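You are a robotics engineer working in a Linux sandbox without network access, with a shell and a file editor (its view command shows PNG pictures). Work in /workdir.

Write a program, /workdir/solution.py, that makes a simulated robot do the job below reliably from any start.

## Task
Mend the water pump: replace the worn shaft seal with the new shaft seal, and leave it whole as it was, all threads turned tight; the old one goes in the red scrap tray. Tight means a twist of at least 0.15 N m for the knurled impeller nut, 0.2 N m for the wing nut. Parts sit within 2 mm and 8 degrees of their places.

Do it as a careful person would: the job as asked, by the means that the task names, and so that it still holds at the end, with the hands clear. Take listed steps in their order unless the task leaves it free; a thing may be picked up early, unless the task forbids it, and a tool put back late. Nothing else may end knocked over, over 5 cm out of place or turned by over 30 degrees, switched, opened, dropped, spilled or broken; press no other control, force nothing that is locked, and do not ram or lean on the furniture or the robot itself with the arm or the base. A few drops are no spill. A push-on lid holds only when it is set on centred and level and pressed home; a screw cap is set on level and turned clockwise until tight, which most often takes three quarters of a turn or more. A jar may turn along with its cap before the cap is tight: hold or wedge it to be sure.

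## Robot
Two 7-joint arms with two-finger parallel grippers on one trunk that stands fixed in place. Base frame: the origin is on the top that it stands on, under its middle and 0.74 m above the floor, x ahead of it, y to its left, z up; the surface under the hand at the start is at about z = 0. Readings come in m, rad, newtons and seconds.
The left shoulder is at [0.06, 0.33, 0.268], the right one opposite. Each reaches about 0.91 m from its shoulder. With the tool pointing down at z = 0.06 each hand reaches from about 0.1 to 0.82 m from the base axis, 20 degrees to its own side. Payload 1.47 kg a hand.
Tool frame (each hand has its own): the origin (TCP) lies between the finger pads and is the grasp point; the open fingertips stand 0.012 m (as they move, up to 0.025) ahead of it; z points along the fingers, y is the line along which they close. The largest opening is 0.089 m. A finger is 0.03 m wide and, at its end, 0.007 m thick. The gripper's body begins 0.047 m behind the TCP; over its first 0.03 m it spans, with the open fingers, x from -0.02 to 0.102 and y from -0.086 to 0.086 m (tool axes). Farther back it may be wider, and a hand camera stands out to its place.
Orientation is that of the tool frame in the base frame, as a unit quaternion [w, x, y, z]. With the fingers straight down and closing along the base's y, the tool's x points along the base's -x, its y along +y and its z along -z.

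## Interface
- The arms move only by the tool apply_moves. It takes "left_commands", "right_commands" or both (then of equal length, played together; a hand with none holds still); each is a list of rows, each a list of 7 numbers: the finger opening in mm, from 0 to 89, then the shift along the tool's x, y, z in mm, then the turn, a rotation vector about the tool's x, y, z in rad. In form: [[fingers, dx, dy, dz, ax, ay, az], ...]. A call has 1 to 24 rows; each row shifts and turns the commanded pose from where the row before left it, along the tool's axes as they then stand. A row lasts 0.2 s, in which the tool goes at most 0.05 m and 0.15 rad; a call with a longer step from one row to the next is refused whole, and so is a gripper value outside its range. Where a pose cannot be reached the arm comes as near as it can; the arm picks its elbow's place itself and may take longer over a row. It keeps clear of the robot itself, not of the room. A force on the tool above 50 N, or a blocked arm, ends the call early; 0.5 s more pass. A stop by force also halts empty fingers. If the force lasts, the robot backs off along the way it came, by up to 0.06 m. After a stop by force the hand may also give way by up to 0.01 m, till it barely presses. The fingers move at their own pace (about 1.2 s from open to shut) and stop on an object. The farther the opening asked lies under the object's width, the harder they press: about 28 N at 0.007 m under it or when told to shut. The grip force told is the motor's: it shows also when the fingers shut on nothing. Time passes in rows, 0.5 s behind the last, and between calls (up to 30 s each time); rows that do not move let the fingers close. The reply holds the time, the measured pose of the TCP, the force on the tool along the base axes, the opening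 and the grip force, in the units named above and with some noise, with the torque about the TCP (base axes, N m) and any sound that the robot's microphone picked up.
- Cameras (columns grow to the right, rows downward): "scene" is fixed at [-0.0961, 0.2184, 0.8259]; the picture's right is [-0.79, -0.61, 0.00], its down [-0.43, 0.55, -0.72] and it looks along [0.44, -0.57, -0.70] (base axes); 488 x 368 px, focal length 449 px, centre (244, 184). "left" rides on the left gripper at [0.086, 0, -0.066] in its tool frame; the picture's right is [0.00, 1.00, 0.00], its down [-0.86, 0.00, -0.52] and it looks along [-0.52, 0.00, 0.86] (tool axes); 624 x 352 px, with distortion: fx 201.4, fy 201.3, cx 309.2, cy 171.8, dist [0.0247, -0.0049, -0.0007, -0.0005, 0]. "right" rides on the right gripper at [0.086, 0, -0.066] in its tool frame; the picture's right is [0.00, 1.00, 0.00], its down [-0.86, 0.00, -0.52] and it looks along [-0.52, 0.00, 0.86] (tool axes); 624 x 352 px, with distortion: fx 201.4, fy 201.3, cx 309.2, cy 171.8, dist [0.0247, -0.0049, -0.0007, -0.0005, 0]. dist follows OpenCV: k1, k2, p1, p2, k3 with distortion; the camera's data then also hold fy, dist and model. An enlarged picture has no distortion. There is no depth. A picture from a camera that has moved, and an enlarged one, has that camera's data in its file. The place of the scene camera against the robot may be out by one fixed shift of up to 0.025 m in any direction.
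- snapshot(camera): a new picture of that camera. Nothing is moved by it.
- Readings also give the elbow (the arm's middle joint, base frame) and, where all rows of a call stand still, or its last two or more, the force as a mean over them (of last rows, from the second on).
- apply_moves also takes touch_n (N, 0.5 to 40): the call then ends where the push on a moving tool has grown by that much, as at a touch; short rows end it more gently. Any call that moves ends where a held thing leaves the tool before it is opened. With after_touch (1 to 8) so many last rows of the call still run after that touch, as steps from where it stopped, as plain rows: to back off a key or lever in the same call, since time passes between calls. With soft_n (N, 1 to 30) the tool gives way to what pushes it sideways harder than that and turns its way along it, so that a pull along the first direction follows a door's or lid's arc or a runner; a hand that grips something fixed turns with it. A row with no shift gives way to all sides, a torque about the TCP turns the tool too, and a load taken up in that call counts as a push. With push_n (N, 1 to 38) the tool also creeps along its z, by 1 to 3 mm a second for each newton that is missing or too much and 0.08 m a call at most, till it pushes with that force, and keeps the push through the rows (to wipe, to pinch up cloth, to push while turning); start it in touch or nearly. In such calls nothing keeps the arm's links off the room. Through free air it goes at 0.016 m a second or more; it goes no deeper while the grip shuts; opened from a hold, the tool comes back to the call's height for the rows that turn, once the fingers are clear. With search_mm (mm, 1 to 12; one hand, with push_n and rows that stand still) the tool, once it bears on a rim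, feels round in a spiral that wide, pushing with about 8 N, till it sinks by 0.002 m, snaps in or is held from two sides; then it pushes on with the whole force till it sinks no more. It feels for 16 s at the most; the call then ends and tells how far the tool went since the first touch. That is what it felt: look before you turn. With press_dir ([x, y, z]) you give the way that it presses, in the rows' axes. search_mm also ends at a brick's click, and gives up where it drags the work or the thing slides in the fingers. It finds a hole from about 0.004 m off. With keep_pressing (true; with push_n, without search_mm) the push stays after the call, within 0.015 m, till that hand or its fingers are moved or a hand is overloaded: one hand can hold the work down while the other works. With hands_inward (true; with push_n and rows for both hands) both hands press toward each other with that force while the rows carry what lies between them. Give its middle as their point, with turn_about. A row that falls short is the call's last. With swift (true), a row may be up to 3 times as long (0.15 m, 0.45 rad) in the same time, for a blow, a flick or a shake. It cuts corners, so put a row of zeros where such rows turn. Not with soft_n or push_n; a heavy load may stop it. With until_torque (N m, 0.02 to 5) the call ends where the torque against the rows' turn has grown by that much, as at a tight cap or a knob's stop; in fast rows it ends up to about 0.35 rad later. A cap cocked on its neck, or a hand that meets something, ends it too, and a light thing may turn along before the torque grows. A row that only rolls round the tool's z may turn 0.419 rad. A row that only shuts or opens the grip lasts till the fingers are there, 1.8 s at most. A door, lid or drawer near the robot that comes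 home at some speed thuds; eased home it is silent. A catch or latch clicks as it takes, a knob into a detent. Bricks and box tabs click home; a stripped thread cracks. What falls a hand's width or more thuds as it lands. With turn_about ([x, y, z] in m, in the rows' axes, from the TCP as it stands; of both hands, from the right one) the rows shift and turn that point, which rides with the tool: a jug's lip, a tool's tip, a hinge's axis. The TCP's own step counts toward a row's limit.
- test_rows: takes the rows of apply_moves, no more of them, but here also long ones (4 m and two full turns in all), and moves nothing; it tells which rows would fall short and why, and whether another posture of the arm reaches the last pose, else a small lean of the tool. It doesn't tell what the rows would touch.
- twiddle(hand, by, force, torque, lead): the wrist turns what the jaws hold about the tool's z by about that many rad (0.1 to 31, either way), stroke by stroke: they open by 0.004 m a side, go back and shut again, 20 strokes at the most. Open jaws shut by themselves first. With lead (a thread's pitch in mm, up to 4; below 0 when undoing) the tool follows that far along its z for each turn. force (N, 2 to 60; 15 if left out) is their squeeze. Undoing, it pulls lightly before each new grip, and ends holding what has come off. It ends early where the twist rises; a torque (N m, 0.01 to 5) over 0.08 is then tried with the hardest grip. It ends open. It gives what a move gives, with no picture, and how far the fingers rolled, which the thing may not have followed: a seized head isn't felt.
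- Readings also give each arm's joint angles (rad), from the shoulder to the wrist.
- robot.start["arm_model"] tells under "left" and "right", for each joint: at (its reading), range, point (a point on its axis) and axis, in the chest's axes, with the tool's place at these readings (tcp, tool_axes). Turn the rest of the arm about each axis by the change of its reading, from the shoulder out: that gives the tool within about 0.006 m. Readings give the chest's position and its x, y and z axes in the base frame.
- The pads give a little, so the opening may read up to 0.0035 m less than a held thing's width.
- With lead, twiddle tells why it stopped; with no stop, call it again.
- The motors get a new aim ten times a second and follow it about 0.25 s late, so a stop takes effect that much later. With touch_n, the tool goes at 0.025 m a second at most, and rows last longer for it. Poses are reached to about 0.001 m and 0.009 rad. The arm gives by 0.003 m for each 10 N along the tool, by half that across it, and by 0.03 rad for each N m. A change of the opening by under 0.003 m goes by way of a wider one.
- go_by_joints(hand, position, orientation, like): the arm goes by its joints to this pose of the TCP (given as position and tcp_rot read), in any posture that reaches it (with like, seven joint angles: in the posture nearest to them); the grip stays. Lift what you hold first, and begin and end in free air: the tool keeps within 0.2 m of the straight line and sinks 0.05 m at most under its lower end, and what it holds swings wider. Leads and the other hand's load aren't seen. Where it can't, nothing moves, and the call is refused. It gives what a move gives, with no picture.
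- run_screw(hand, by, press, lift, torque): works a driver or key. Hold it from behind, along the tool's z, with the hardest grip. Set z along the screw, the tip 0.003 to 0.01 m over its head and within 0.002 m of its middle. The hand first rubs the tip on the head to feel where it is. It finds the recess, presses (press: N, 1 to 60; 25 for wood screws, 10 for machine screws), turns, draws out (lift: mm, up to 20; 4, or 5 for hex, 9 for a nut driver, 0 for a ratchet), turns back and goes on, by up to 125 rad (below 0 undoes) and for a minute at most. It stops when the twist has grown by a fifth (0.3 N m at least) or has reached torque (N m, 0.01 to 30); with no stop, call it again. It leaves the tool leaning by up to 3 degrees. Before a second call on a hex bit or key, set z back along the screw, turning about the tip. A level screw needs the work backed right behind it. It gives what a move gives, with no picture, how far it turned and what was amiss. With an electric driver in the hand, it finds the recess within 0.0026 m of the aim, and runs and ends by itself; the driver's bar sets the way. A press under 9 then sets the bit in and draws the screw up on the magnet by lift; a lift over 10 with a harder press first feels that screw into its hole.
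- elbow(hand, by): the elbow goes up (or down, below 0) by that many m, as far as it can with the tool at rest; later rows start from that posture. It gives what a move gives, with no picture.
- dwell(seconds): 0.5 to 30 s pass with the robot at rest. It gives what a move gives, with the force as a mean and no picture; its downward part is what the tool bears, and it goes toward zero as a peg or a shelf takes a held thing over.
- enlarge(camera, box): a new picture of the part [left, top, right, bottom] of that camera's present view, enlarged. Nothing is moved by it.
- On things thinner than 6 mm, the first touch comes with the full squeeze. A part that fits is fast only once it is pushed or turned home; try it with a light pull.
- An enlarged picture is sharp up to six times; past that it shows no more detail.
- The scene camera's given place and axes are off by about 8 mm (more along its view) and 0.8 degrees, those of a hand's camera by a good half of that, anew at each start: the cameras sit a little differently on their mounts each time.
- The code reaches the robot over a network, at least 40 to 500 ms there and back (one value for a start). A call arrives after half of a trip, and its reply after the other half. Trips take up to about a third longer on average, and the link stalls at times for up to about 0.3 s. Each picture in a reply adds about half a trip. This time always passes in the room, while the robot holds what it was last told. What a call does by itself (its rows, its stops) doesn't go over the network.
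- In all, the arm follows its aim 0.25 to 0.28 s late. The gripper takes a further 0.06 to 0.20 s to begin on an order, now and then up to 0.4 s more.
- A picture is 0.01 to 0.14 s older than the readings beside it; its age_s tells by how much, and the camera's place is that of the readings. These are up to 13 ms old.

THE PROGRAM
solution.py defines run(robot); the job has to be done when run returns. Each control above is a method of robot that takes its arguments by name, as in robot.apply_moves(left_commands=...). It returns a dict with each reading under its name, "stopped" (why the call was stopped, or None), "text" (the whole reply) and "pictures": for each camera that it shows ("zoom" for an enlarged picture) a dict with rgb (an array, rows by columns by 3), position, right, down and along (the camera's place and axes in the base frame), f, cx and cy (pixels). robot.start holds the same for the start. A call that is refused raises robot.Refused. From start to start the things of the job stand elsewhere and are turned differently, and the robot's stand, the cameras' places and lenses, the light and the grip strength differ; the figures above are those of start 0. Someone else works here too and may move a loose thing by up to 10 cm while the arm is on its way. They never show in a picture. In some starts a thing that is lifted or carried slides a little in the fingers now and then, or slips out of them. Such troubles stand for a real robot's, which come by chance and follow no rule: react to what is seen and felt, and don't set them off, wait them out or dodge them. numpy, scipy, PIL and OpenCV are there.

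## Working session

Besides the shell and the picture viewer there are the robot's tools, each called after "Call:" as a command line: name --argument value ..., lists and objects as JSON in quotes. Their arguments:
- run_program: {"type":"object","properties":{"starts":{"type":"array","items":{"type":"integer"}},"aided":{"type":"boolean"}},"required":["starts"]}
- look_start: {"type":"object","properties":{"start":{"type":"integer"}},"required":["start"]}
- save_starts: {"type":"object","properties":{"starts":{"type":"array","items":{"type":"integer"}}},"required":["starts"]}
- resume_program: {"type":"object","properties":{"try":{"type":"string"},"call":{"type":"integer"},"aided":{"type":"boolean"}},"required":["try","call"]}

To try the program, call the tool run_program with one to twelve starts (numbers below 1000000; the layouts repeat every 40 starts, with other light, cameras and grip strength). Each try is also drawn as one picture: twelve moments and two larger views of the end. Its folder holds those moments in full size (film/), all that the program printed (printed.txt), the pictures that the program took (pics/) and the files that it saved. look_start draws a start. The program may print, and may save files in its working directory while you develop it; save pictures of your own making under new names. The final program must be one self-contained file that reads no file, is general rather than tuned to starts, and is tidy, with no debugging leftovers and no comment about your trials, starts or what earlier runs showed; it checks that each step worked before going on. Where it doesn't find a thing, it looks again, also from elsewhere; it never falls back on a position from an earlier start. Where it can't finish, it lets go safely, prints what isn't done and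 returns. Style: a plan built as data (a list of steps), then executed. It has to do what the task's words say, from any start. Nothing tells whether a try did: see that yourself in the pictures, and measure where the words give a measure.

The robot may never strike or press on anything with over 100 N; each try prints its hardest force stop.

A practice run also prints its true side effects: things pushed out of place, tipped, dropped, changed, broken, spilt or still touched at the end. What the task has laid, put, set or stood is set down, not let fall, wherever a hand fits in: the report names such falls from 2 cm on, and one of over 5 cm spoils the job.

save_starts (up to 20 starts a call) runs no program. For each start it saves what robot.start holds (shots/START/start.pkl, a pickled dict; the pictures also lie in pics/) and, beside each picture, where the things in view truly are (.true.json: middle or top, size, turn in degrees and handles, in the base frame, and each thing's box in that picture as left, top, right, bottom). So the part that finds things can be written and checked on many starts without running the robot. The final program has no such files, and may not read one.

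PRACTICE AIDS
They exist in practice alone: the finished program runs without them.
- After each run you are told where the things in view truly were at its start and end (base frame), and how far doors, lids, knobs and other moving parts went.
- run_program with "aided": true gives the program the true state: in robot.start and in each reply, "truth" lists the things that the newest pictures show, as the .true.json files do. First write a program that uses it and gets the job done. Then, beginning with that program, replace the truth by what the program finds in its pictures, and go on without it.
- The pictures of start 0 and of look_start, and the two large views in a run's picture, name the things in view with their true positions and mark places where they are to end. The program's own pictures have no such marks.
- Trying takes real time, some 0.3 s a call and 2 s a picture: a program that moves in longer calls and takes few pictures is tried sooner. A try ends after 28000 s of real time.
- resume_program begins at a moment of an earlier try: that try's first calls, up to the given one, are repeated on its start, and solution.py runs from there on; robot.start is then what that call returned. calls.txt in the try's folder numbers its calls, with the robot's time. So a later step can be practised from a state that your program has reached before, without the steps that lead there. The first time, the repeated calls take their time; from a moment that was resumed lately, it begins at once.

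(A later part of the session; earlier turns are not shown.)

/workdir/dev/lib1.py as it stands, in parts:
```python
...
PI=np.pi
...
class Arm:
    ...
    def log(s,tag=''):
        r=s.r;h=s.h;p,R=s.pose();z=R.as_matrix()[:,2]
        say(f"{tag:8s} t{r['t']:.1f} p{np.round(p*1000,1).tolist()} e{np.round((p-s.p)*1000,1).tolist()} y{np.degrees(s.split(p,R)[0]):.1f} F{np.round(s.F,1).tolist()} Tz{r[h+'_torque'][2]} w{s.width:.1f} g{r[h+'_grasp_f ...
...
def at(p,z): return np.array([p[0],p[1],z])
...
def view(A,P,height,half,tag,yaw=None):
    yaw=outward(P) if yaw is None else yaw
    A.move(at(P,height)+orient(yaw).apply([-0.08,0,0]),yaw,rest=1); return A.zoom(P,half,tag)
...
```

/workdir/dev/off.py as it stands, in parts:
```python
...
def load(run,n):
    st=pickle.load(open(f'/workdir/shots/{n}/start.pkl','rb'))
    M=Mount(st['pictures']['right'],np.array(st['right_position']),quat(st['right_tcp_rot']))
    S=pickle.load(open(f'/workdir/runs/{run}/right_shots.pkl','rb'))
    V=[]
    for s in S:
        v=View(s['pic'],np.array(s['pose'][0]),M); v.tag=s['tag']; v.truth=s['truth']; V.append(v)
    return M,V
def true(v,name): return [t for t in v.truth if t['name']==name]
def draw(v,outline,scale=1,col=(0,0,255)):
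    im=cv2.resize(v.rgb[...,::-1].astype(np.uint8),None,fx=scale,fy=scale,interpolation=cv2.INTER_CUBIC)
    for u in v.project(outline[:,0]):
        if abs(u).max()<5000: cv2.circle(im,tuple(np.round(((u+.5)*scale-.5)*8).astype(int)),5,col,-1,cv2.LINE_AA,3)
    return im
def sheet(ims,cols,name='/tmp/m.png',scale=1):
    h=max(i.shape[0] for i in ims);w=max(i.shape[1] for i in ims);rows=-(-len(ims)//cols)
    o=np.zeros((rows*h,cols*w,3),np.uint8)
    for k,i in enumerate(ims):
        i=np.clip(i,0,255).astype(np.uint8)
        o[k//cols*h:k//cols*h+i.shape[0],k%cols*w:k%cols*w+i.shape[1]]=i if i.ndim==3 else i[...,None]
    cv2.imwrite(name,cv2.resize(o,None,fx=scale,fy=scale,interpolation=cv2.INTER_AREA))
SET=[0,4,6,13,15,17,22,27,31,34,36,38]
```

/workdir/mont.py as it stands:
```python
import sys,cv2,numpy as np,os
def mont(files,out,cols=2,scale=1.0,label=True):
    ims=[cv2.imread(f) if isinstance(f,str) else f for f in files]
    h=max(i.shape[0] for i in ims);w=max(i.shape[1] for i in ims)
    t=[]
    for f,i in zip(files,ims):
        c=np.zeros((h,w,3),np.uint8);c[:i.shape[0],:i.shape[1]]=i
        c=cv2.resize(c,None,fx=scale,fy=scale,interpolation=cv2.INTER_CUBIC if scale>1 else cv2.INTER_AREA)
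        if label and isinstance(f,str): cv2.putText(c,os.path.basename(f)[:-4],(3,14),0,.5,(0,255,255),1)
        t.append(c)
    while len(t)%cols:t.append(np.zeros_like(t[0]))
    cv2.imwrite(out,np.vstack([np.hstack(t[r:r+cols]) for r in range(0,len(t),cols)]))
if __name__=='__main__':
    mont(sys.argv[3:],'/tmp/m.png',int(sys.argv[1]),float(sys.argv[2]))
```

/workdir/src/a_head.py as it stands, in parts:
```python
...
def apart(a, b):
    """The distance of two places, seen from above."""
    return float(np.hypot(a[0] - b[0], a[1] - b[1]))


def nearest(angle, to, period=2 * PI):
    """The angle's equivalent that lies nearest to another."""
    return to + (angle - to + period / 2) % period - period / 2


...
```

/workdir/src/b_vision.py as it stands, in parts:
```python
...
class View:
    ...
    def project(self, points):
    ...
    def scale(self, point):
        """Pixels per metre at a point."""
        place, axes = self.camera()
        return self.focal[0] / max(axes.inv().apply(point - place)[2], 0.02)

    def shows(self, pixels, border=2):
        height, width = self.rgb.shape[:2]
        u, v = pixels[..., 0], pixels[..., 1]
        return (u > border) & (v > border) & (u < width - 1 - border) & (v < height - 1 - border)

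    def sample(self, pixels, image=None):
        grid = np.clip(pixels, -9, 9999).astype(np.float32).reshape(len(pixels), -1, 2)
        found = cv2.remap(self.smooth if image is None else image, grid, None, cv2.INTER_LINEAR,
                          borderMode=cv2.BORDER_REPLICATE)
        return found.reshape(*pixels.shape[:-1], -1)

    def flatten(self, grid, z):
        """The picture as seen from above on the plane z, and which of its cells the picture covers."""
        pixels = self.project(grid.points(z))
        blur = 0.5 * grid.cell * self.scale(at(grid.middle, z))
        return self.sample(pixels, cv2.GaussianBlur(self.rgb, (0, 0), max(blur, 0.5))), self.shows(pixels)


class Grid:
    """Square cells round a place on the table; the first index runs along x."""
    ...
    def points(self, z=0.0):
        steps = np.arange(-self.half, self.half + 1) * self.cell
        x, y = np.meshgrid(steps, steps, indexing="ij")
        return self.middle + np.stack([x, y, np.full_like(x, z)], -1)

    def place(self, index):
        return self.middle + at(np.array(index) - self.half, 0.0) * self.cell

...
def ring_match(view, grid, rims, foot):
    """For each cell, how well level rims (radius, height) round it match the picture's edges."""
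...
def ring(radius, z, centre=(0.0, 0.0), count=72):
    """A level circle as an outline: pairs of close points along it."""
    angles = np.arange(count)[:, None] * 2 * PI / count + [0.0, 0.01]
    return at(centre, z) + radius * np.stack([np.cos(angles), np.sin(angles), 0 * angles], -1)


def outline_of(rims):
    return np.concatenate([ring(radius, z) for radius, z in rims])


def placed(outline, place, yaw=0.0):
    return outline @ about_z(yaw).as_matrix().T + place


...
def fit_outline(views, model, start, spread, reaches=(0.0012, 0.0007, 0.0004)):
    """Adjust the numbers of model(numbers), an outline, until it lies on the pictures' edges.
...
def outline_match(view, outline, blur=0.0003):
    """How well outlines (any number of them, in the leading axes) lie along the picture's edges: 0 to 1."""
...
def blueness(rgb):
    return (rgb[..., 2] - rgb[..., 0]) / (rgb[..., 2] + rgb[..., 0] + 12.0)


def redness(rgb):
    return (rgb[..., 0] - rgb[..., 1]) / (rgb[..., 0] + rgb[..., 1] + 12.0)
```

View /tmp/m.png

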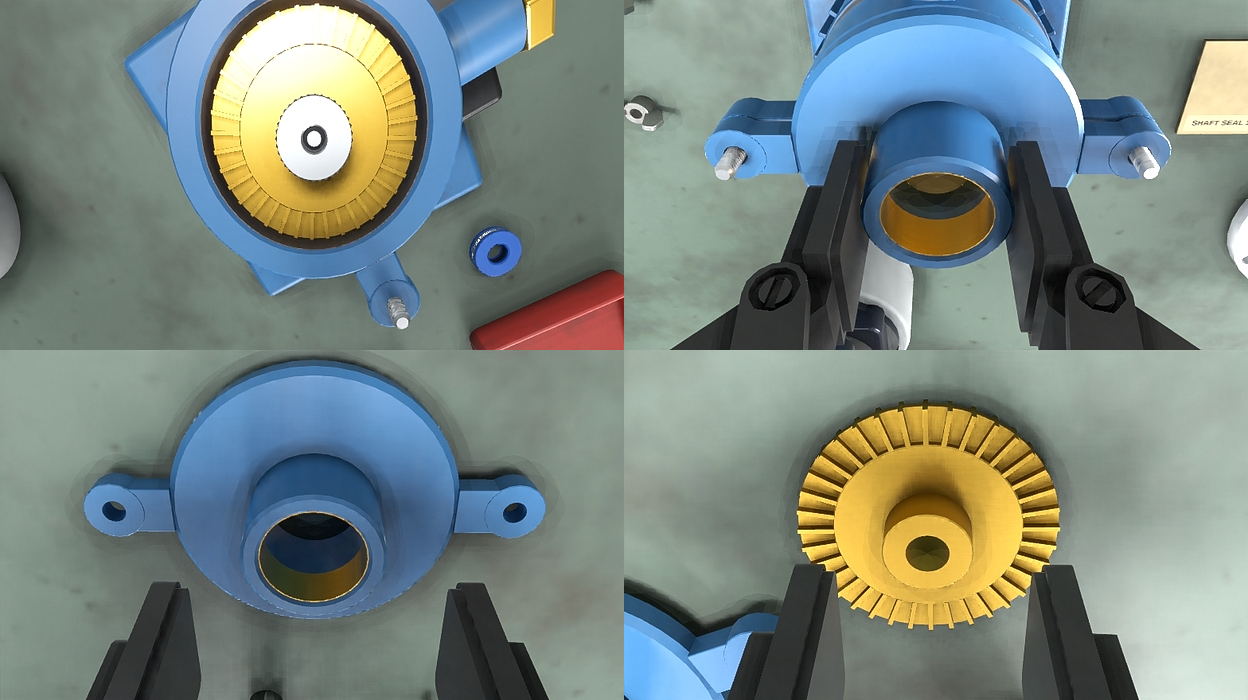

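```bash
cd /workdir
grep -h shut runs/019_start*/log.txt | cut -c1-120 | awk '{print $(NF-3),$(NF-2)}' | tr '\n' ';'; python3 - <<'EOF'
import pickle,numpy as np
Z=[pickle.load(open(f'/workdir/shots/{n}/start.pkl','rb')) for n in range(40)]
for h in('left','right'):
    P=np.array([z[h+'_position'] for z in Z]); print(h,P.min(0),P.max(0))
print(set(tuple(z['right_tcp_rot']) for z in Z)); print(np.ptp([z['chest position'] for z in Z],axis=0))
EOF
python3 mont.py 4 0.8 runs/019_start{0,4,22,36}/s_[abc].png
```

```text
w0.2 g22;w0.0 g23;w0.0 g17;w0.1 g18;w0.1 g15;w0.0 g21;w0.0 g22;w0.0 g23;w0.0 g15;w0.0 g20;w0.0 g23;w0.0 g21;left [ 0.3145 -0.0716  0.291 ] [0.4976 0.0553 0.4208]
right [ 0.0688 -0.7305  0.3119] [ 0.4221 -0.2365  0.4146]
{(0.0, -0.001, 1.0, 0.001), (0.0, 0.0, 1.0, 0.0), (0.001, 0.0, 1.0, -0.001), (0.001, -0.001, 1.0, 0.001)}
[0.0005 0.0004 0.0004]
```

View /tmp/m.png

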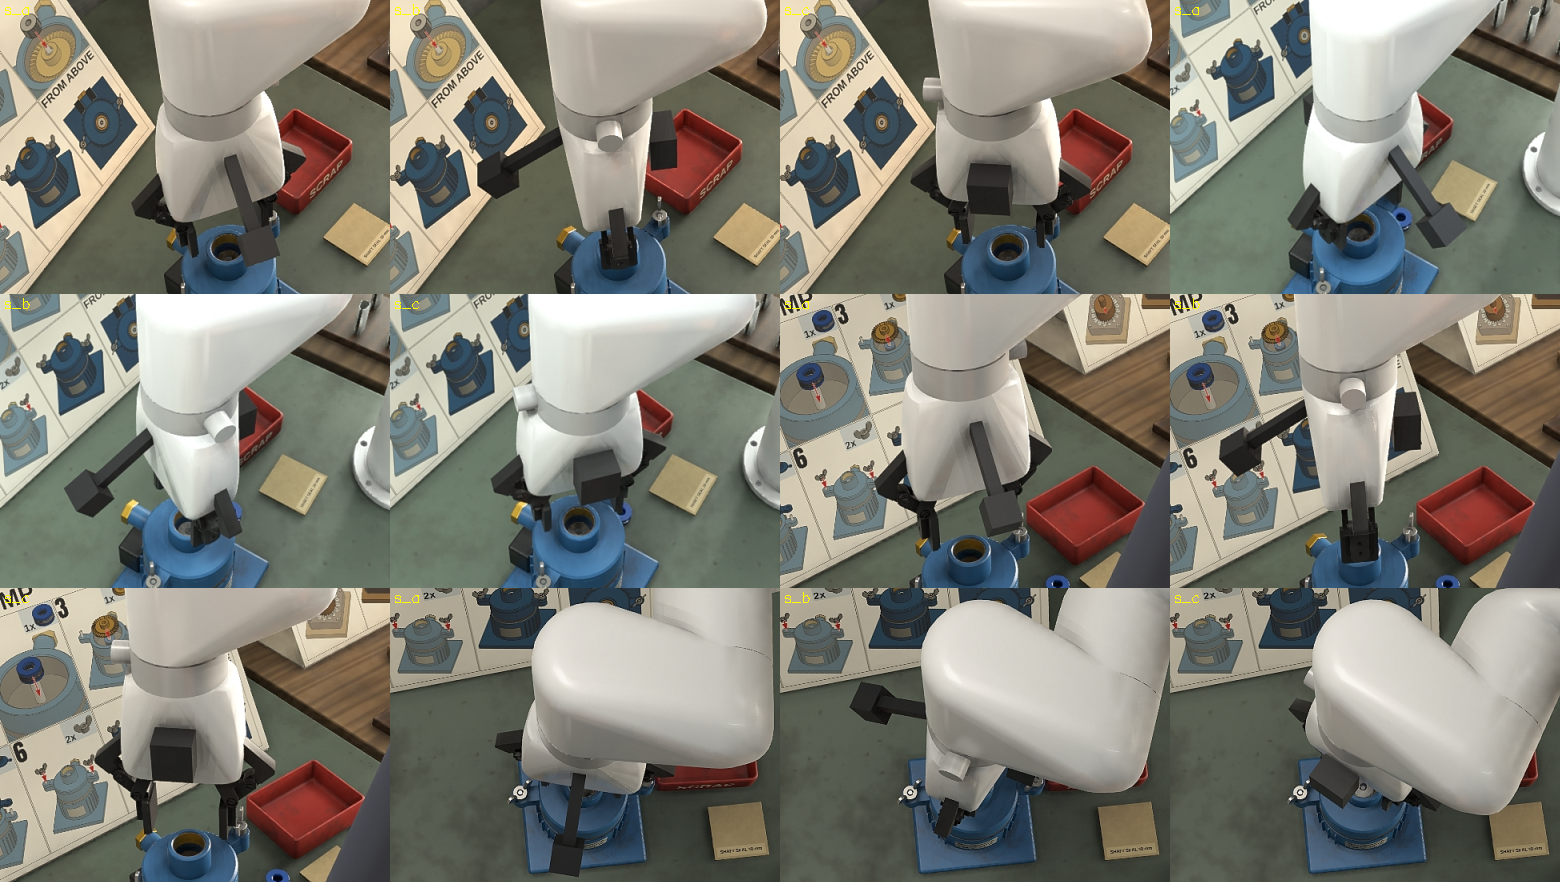

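```bash
cd /workdir && cat > dev/t5.py <<'EOF'
exec(open('/workdir/dev/off.py').read())
cal=pickle.load(open('/tmp/cal2.pkl','rb'))
n=15; M,V=load(f'019_start{n}',n); M.error=cal[n][:6]; P=at(cal[n][6:8],0)
def box(x0,x1,y0,y1,z):
    c=np.array([[x0,y0,z],[x1,y0,z],[x1,y1,z],[x0,y1,z],[x0,y0,z]]); t=np.linspace(0,1,16)[:,None]
    p=np.concatenate([a+(b-a)*t for a,b in zip(c,c[1:])]); return np.stack([p,p],1)
O=placed(np.concatenate([box(-.065,.065,-.065,.065,.008),box(.045,.068,-.022,.022,.062),box(.045,.0745,-.012,.012,.098),ring(.05,.06)]),P)
sheet([draw(v,O) for v in V[4:9]]+[draw(V[15],O,3)[350:702,200:824]],2,scale=1.2)
EOF
python3 dev/t5.py
```

```text
(no output)
```

View /tmp/m.png

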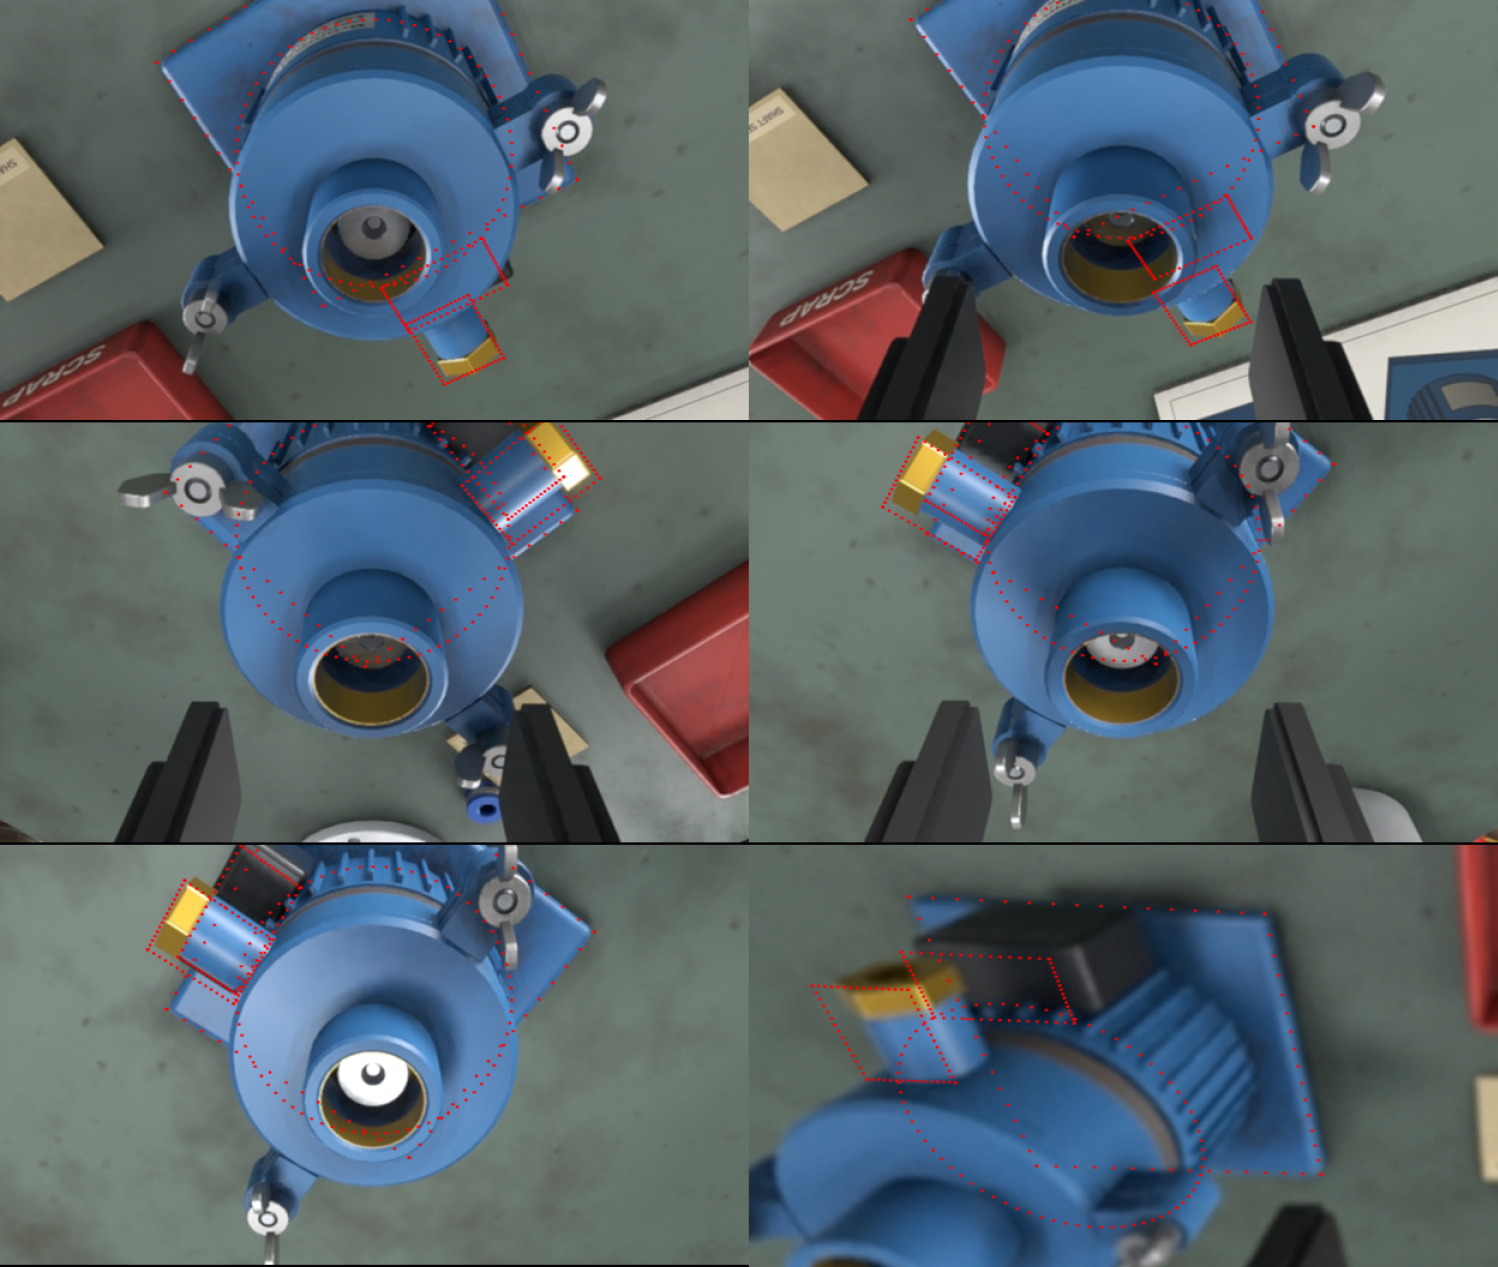

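```bash
cd /workdir && cat > src/c_things.py <<'EOF'


# ---------------------------------------------------------------- the things and how they look
# A rim is a level round edge, (radius, height over the thing's foot). Lengths are in m, openings in mm.

CASING_RIMS = ((0.035, 0.1008), (0.0449, 0.1015))
SHAFT_TOP, STUD_TOP, STUD_SPAN = 0.113, 0.119, 0.062
PUMP_BLOCKS = ((-0.065, 0.065, 0.065, 0.010), (0.0, 0.072, 0.025, 0.056),       # x from, x to, half of y, height
               (0.0, 0.075, 0.012, 0.098), (-0.010, 0.010, 0.072, STUD_TOP))
PUMP_DRUMS = ((0.050, 0.102), (0.006, SHAFT_TOP))                               # radius, height
TRAY_BLOCK, TRAY_FLOOR = (-0.057, 0.057, 0.047, 0.032), 0.004
PITCH, THREAD = 0.001, 0.006
GOOD_MATCH = 0.45


def wing_outline():
    """Both faces of both wings of a wing nut; they lie along x."""
    corners = np.array([(5.2, 9), (7.8, 17.5), (9, 19.7), (11, 20.3), (13.5, 20), (15.2, 18.5), (16.3, 13.5), (11.8, 6)])
    run = np.r_[0, np.cumsum(np.linalg.norm(np.diff(corners, axis=0), axis=1))]
    steps = np.arange(0.5, run[-1] - 0.5, 0.8)[:, None] + [0.0, 0.05]
    x, z = np.interp(steps, run, corners[:, 0]), np.interp(steps, run, corners[:, 1])
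    return np.concatenate([np.stack([end * x, face + 0 * x, z], -1) for end in (1, -1) for face in (1.5, -1.5)]) / 1000


def ear_outline():
    """The holes and ends of the cover's ears; they lie along y."""
    return np.concatenate([ring(radius, 0.014, (0, side * STUD_SPAN), 36) for side in (1, -1) for radius in (0.0037, 0.0095)])


@dataclass(eq=False)
class Part:
    name: str
    rims: tuple
    drums: tuple                # (radius, height) of upright cylinders that enclose it
    width: float                # between the fingers
    opening: float              # of the fingers round it
    grip: float                 # height of the TCP over its foot
    seat: float                 # height of its foot on the pump
    marks: np.ndarray = None    # edges that show how it is turned
    blue: int = 0               # 1 if it is blue, -1 if it is not, 0 if its colour tells nothing
    stud: int = 0               # the side of the stud that it sits on; 0 for the pump's axis
    stroke: float = 0.0         # a nut's turn in one grip
    torque: float = 0.0         # the twist that a nut is tightened to
    state: str = "pump"         # or "hand", "table", "tray", "lost"
    place: np.ndarray = field(default_factory=lambda: np.zeros(3))
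    yaw: float = 0.0
    turns: float = 0.0          # how far a nut stands from its seat

    @property
    def radius(self):
        return max(radius for radius, _ in self.drums)

    @property
    def height(self):
        return max(height for _, height in self.drums)


def make_parts():
    seal = dict(rims=((0.01255, 0.012), (0.0053, 0.0112)), drums=((0.0125, 0.012),),
                width=25, opening=35, grip=0.0272, seat=0.076)
    wing_nut = dict(rims=((0.00695, 0.009), (0.00333, 0.009)), drums=((0.0165, 0.020),), marks=wing_outline(),
                    width=3.2, opening=42, grip=0.0355, seat=0.110, stroke=PI, torque=0.3)
    parts = [
        Part("first wing nut", stud=1, **wing_nut),
        Part("second wing nut", stud=-1, **wing_nut),
        Part("cover", ((0.01455, 0.040), (0.0199, 0.040), (0.0449, 0.0125)), ((0.072, 0.016), (0.020, 0.040)),
             marks=ear_outline(), blue=1, width=40, opening=54, grip=0.046, seat=0.096),
        Part("knurled nut", ((0.0106, 0.012), (0.0034, 0.012)), ((0.011, 0.012),),
             width=22, opening=32, grip=0.028, seat=0.104, stroke=4.6, torque=0.18),
        Part("impeller", ((0.01095, 0.016), (0.0053, 0.016), (0.0239, 0.006)), ((0.033, 0.010), (0.011, 0.016)),
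             blue=-1, width=22, opening=33, grip=0.0332, seat=0.088),
        Part("worn seal", blue=-1, **seal),
        Part("new seal", blue=1, state="lost", **seal),
    ]
    return {part.name: part for part in parts}


def raised(rims, by):
    return tuple((radius, z + by) for radius, z in rims)


def best_place(view, rims, near, reach, cell=0.0005):
    """Where within reach of a foot point the rims match best, and how well."""
    grid = Grid(near, reach, cell)
    score = ring_match(view, grid, rims, near[2])
    best = np.unravel_index(np.argmax(score), score.shape)
    return at(grid.place(best), near[2]), score[best]


def best_yaw(views, outline, place, around, reach=PI / 2, step=0.01, blur=0.0004):
    """How an outline at a place is most likely turned, and how well it then matches."""
    yaws = around + np.arange(-reach, reach, step)
    outlines = np.stack([placed(outline, place, yaw) for yaw in yaws])
    score = np.mean([outline_match(view, outlines, blur) for view in views], 0)
    return yaws[np.argmax(score)], score.max()


def colour_fits(view, part, foot):
    radius, z = part.rims[0]
    face = 0.8 * radius if part.marks is None else 0.7 * part.rims[-1][0]
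    blue = np.median(blueness(view.sample(view.project(ring(face, z)[:, 0] + foot))))
    return part.blue == 0 or (blue > 0.12) == (part.blue > 0)


def see_part(view, part, near, reach):
    """The foot point and yaw of a part that stands upright within reach of a foot point, or None."""
    foot, _ = best_place(view, part.rims, near, reach)
    rims = outline_of(part.rims)
    foot[:2] = fit_outline([view], lambda x: placed(rims, at(x, near[2])), foot[:2], [0.002] * 2, (0.0006, 0.0004))
    each = [outline_match(view, placed(ring(*rim), foot)) for rim in part.rims]
    if np.mean(each) < GOOD_MATCH or min(each) < 0.2 or not colour_fits(view, part, foot):
        return None
    return foot, part.yaw if part.marks is None else best_yaw([view], part.marks, foot, part.yaw)[0]


def see_held(view, part, foot, yaw):
    """A part in the fingers, expected upright at a foot point: its foot point, its lean and its yaw, or None."""
    tries = [best_place(view, part.rims, foot + [0, 0, drop], 0.012) for drop in np.arange(-0.010, 0.006, 0.002)]
    start = max(tries, key=lambda found: found[1])[0]
    hinge, top = view.tool.apply([0, 1, 0]), at((0, 0), part.height)
    rims = outline_of(part.rims)
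    whole = rims if part.marks is None else np.concatenate([rims, part.marks])
    if part.marks is not None:
        yaw = best_yaw([view], part.marks, start, yaw, 0.3, 0.005)[0]

    def posed(outline, x):
        return (placed(outline, -top, x[4]) @ Rotation.from_rotvec(hinge * x[3]).as_matrix().T) + top + x[:3]

    x = fit_outline([view], lambda x: posed(whole, x), [*start, 0.0, yaw], [0.003] * 3 + [0.15, 0.05])
    if outline_match(view, posed(rims, x)) < GOOD_MATCH:
        return None
    return posed(np.zeros(3), x), x[3], x[4]


def likely_places(view, rims, middle, reach, blue=0, count=4):
    """The places in a wide view where level rims may be, the likeliest first."""
    radius, top = max(rims)
    grid = Grid(middle, reach, max(0.0008, 0.8 / view.scale(at(middle, top))))
    score = ring_match(view, grid, rims, 0.0)
    if blue > 0:
        colour = cv2.GaussianBlur(blueness(view.flatten(grid, top)[0]), (0, 0), 0.4 * radius / grid.cell)
        score = score * np.clip(colour / 0.2, 0.2, 1.0)
    peaks = np.argwhere((score == ndimage.maximum_filter(score, int(0.02 / grid.cell))) & (score > 0.2))
    return [grid.place(index) for index in sorted(peaks, key=lambda index: -score[tuple(index)])[:count]]


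def see_tray(view, middle, reach):
    """The middle and yaw of the red tray, or None."""
    grid = Grid(middle, reach, 0.002)
    image, seen = view.flatten(grid, TRAY_BLOCK[3] / 2)
    labels, count = ndimage.label(ndimage.binary_closing((redness(image) > 0.3) & seen, iterations=2))
    for label in range(1, count + 1):
        cells = np.argwhere(labels == label)
        centre, sides, angle = cv2.minAreaRect(cells.astype(np.float32))
        short, long = np.sort(sides) * grid.cell
        if 0.078 < short < 0.135 and 0.098 < long < 0.155 and len(cells) > 0.6 * sides[0] * sides[1]:
            return grid.place(centre), np.radians(angle) + (PI / 2 if sides[1] > sides[0] else 0.0)
    return None


def see_bare_table(view, grid, round_about):
    """The cells that show the bare table top: wide, even patches of the colour that prevails round a place."""
    image, seen = view.flatten(grid, 0.0)
    red, green, blue = np.moveaxis(np.log(image + 6.0), -1, 0)
    tones = np.stack([green - (red + blue) / 2, blue - red, (red + green + blue) / 3], -1)
    near = seen & (np.linalg.norm(grid.points() - at(round_about, 0.0), axis=-1) < 0.25)
    off = np.abs(tones - np.median(tones[near], 0)) / [0.06, 0.22, 0.75]
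    even = np.hypot(*np.gradient(tones[..., 2])) < 0.09
    labels, count = ndimage.label(ndimage.binary_opening(seen & even & (off.max(-1) < 1), iterations=2))
    wide = np.bincount(labels.ravel()) * grid.cell ** 2 > 0.006
    return wide[labels] & (labels > 0)


def calibrate(views, mount, rims, stud_rims, axis):
    """Measure the camera's mount from views of the closed pump; gives the pump's axis and the line of its studs."""
    spread = np.array([0.005] * 3 + [0.007] * 3)
    top = max(z for _, z in rims)
    for cell in (0.0012, 0.0006):
        found = [view.project(at(best_place(view, rims, axis, 25 * cell, cell)[0], top)) for view in views]

        def misses(x):
            mount.error = x[:6]
            point = at(x[6:], top)
            gaps = [(view.project(point) - pixel) / view.scale(point) for view, pixel in zip(views, found)]
            return np.concatenate([np.ravel(gaps) / 0.0004, x[:6] / spread])

        x = least_squares(misses, np.r_[mount.error, axis[:2]], loss="soft_l1", x_scale=0.005).x
        mount.error, axis = x[:6], at(x[6:], 0.0)
    studs = np.concatenate([placed(outline_of(stud_rims), (0, side * STUD_SPAN, 0)) for side in (1, -1)])
    yaw = best_yaw(views, studs, axis, 0.0, blur=0.0008)[0]
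    whole = np.concatenate([outline_of(rims), studs])

    def model(x):
        mount.error = x[:6]
        return placed(whole, at(x[6:8], 0.0), x[8])

    x = fit_outline(views, model, np.r_[mount.error, axis[:2], yaw], np.r_[spread, 0.01, 0.01, 0.1],
                    (0.0016, 0.001, 0.0006, 0.0004))
    return at(x[6:8], 0.0), x[8], np.mean([outline_match(view, model(x)) for view in views])


def outlet_side(views, axis, yaw):
    """Of the two ways that the pump may face, the one with the brass outlet at its x."""
    def brass(way):
        spot = placed(ring(0.002, 0.095, (0.071, 0), 8)[:, 0], axis, way)
        return sum(-blueness(view.sample(view.project(spot))).mean() for view in views if view.shows(view.project(spot)).all())

    return max((yaw, yaw + PI), key=brass)
EOF
cat > dev/t6.py <<'EOF'
exec(open('/workdir/dev/off.py').read())
ims=[];cal={}
for n in SET:
    t0=time.time()
    M,V=load(f'019_start{n}',n); P=np.array(true(V[0],'pump cover')[0]['centre']); P[2]=0
    parts=make_parts(); C=parts['cover']; W=parts['first wing nut']
    rims=raised(C.rims,C.seat)
    c=likely_places(V[0],rims,(0.28,-0.15),0.35,1)[0]
    cv=[v for v in V if v.tag=='cal']
    ax,yaw,q=calibrate(cv,M,rims,raised(W.rims,W.seat),c); yaw=outlet_side(cv,ax,yaw); cal[n]=M.error
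    print(n,M.error[:3]*1000,np.degrees(M.error[3:]),(ax-P)[:2]*1000,np.degrees(yaw).round(2),q.round(2),round(time.time()-t0,1))
    for v,s in zip([v for v in V if v.tag=='stud'],(1,-1)):
        r=see_part(v,W,at(P+[0,.062*s,0],.11),.004)
        print('     wing',r and ((r[0]-P-[0,.062*s,0])[:2]*1000,np.degrees(r[1]%PI).round(1)),end='')
    S=[t for v in V for t in true(v,'new shaft seal')][0]['centre']; N=parts['new seal']
    print('\n     seal cand',[ [round(apart(p,S)*1000) for p in likely_places(v,N.rims,P,0.33,1)] for v in V[:4]],end='')
    v=[v for v in V if v.tag=='new']
    if v: r=see_part(v[0],N,at(S,0),.01); print(' close',r and (r[0]-S)[:2]*1000)
    T=[t for v in V for t in true(v,'scrap tray')][0]
    print('     tray',[(round(apart(r[0],T['centre'])*1000),round(np.degrees(nearest(r[1]-np.radians(T['yaw']),0,PI)))) if r else None for r in [see_tray(v,P,0.4) for v in V[:4]+V[-2:]]])
    g=Grid(P+[0.05,0.05,0],0.42,0.004)
    ims+=[np.any([see_bare_table(v,g,P) for v in V[:4]],0)*255.]
pickle.dump(cal,open('/tmp/cal3.pkl','wb'))
sheet([i[::-1,::-1] for i in ims],6,scale=1.2)
EOF
python3 dev/t6.py
```

```text
0 [ 6.76 -5.35 -3.1 ] [ 0.2  -0.15 -0.04] [0.05 0.13] -0.4 0.71 7.9
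     wing (array([-0.33, -0.05]), np.float64(129.5))     wing (array([-0.08, -0.29]), np.float64(129.5))
     seal cand [[3, 264, 225, 243], [4, 160, 109, 330], [4, 328, 136, 271], [1, 246, 306, 226]] close [-0.45 -0.07]
     tray [(4, 0), (6, 0), None, (2, 0), (4, 0), (4, 0)]
4 [ 0.56 -5.77 -3.02] [ 0.04  2.87 -4.69] [0.06 0.07] 5.04 0.71 5.9
     wing (array([-0.12,  0.01]), np.float64(135.8))     wing (array([ 0.02, -0.97]), np.float64(135.3))
     seal cand [[8, 65, 108, 122], [31, 43, 82, 58], [126, 133, 84, 21], [13, 56, 106, 229]] close [-0.16 -0.27]
     tray [(9, 6), (37, 6), (33, 6), (4, 6), (4, 6), (4, 6)]
6 [ -6.46 -10.05   1.31] [-0.14  2.68 -5.27] [-0.08 -0.02] 6.33 0.54 3.8
     wing (array([-0.34,  0.24]), np.float64(137.0))     wing (array([-0.27, -0.35]), np.float64(136.4))
     seal cand [[49, 287, 218, 148], [56, 143, 239, 290], [46, 281, 301, 164], [21, 298, 276, 361]] close [ 0.2  -0.45]
     tray [(41, 6), (46, 6), None, (2, 6), (4, 6), (4, 7)]
13 [-1.54 -0.91 -0.69] [ 0.07 -0.2  -0.1 ] [-0.09 -0.03] 0.25 0.7 2.7
     wing (array([-0.3 ,  0.08]), np.float64(130.7))     wing (array([ 0.02, -0.11]), np.float64(130.1))
     seal cand [[3, 186, 168, 159], [6, 40, 132, 48], [2, 166, 166, 86], [3, 216, 167, 193]] close [-0.04 -0.98]
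     tray [(3, 0), (4, -90), (4, -90), (4, 0), (5, 0), (5, 0)]
15 [  9.36  15.51 -10.25] [ 0.44 -4.67  7.16] [-0.03 -0.27] -8.88 0.69 2.2
     wing (array([-0.06, -0.16]), np.float64(121.5))     wing (array([-0.01, -0.56]), np.float64(120.9))
     seal cand [[31, 197, 237, 291], [68, 139, 200, 273], [53, 210, 55, 84], [25, 216, 355, 190]] close None
     tray [(28, -9), (66, -9), (61, -9), (1, -9), (3, -9), (3, -9)]
17 [ 2.31 -2.13 -0.34] [ 0.65  0.04 -0.9 ] [0.28 0.29] 0.77 0.64 2.6
     wing (array([-0.43,  0.33]), np.float64(131.3))     wing (array([-0.22, -0.66]), np.float64(130.7))
     seal cand [[3, 40, 193, 110], [3, 192, 43, 133], [1, 192, 96, 75], [101, 190, 101, 117]] close [ 0.07 -0.06]
     tray [(3, 0), (6, -1), (5, 0), (3, 0), (5, 1), (4, 0)]
22 [-2.11 -5.17  1.56] [ 0.53 -0.23  0.01] [0.04 0.1 ] 0.23 0.71 2.7
     wing (array([-0.47, -0.14]), np.float64(130.7))     wing (array([ 0.31, -0.54]), np.float64(130.1))
     seal cand [[1, 126, 86, 178], [5, 231, 106, 183], [141, 145, 19, 5], [2, 112, 166, 84]] close [-0.01 -0.19]
     tray [(3, 1), (2, 0), (4, 1), (2, 1), (4, 1), (4, 0)]
27 [-2.66 -4.76  7.39] [ 0.17 -0.11  0.01] [ 0.04 -0.22] -0.13 0.7 2.6
     wing (array([-0.09, -0.26]), np.float64(130.1))     wing (array([ 0.41, -0.57]), np.float64(130.1))
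     seal cand [[1, 90, 142, 110], [1, 210, 259, 115], [1, 89, 90, 167], [1, 142, 85, 34]] close [-0.45  0.04]
     tray [(3, 0), (3, 0), (4, 1), (2, 0), (5, 0), (5, 0)]
31 [ -4.65 -16.47   1.56] [ 0.09  2.11 -4.22] [-0.12  0.06] 5.0 0.6 2.6
     wing (array([-0.1 ,  0.08]), np.float64(135.8))     wing (array([ 0.08, -0.07]), np.float64(134.7))
     seal cand [[31, 37, 248, 231], [44, 146, 298, 217], [35, 155, 308, 168], [16, 282, 206, 302]] close [-0.2  -2.19]
     tray [(24, 5), (36, 5), None, (2, 5), (4, 5), (4, 5)]
34 [  0.55 -10.16   1.38] [-0.02  2.97 -5.09] [0.01 0.01] 5.51 0.7 1.9
     wing (array([-0.14, -0.1 ]), np.float64(135.3))     wing (array([-0.24, -0.73]), np.float64(135.8))
     seal cand [[21, 185, 244, 179], [75, 40, 164, 180], [31, 203, 200, 231], [18, 170, 229, 252]] close [ 8.15 -4.31]
     tray [(11, 5), (39, 3), None, (2, 6), (4, 6), (4, 6)]
36 [-1.07 -0.61 -1.9 ] [-0.04 -1.32  1.93] [ 0.06 -0.01] -2.3 0.69 2.2
     wing (array([-0.79, -0.28]), np.float64(127.2))     wing (array([ 0.08, -0.53]), np.float64(127.8))
     seal cand [[3, 41, 88, 179], [9, 186, 180, 143], [9, 145, 102, 149], [8, 40, 204, 197]] close [0.05 0.46]
     tray [(4, -2), (16, -2), (13, -1), (4, -2), (5, -2), (5, -2)]
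38 [  5.85 -11.84  -2.87] [ 0.52  3.75 -5.8 ] [0.11 0.02] 7.46 0.73 2.4
     wing (array([-0.16, -0.05]), np.float64(137.6))     wing (array([ 0.05, -0.06]), np.float64(137.0))
     seal cand [[62, 176, 113, 36], [32, 57, 213, 100], [16, 183, 68, 112], [80, 74, 158, 65]] close [-0.01 -0.37]
     tray [(21, 8), (54, 7), None, (3, 8), (4, 8), (3, 8)]
```

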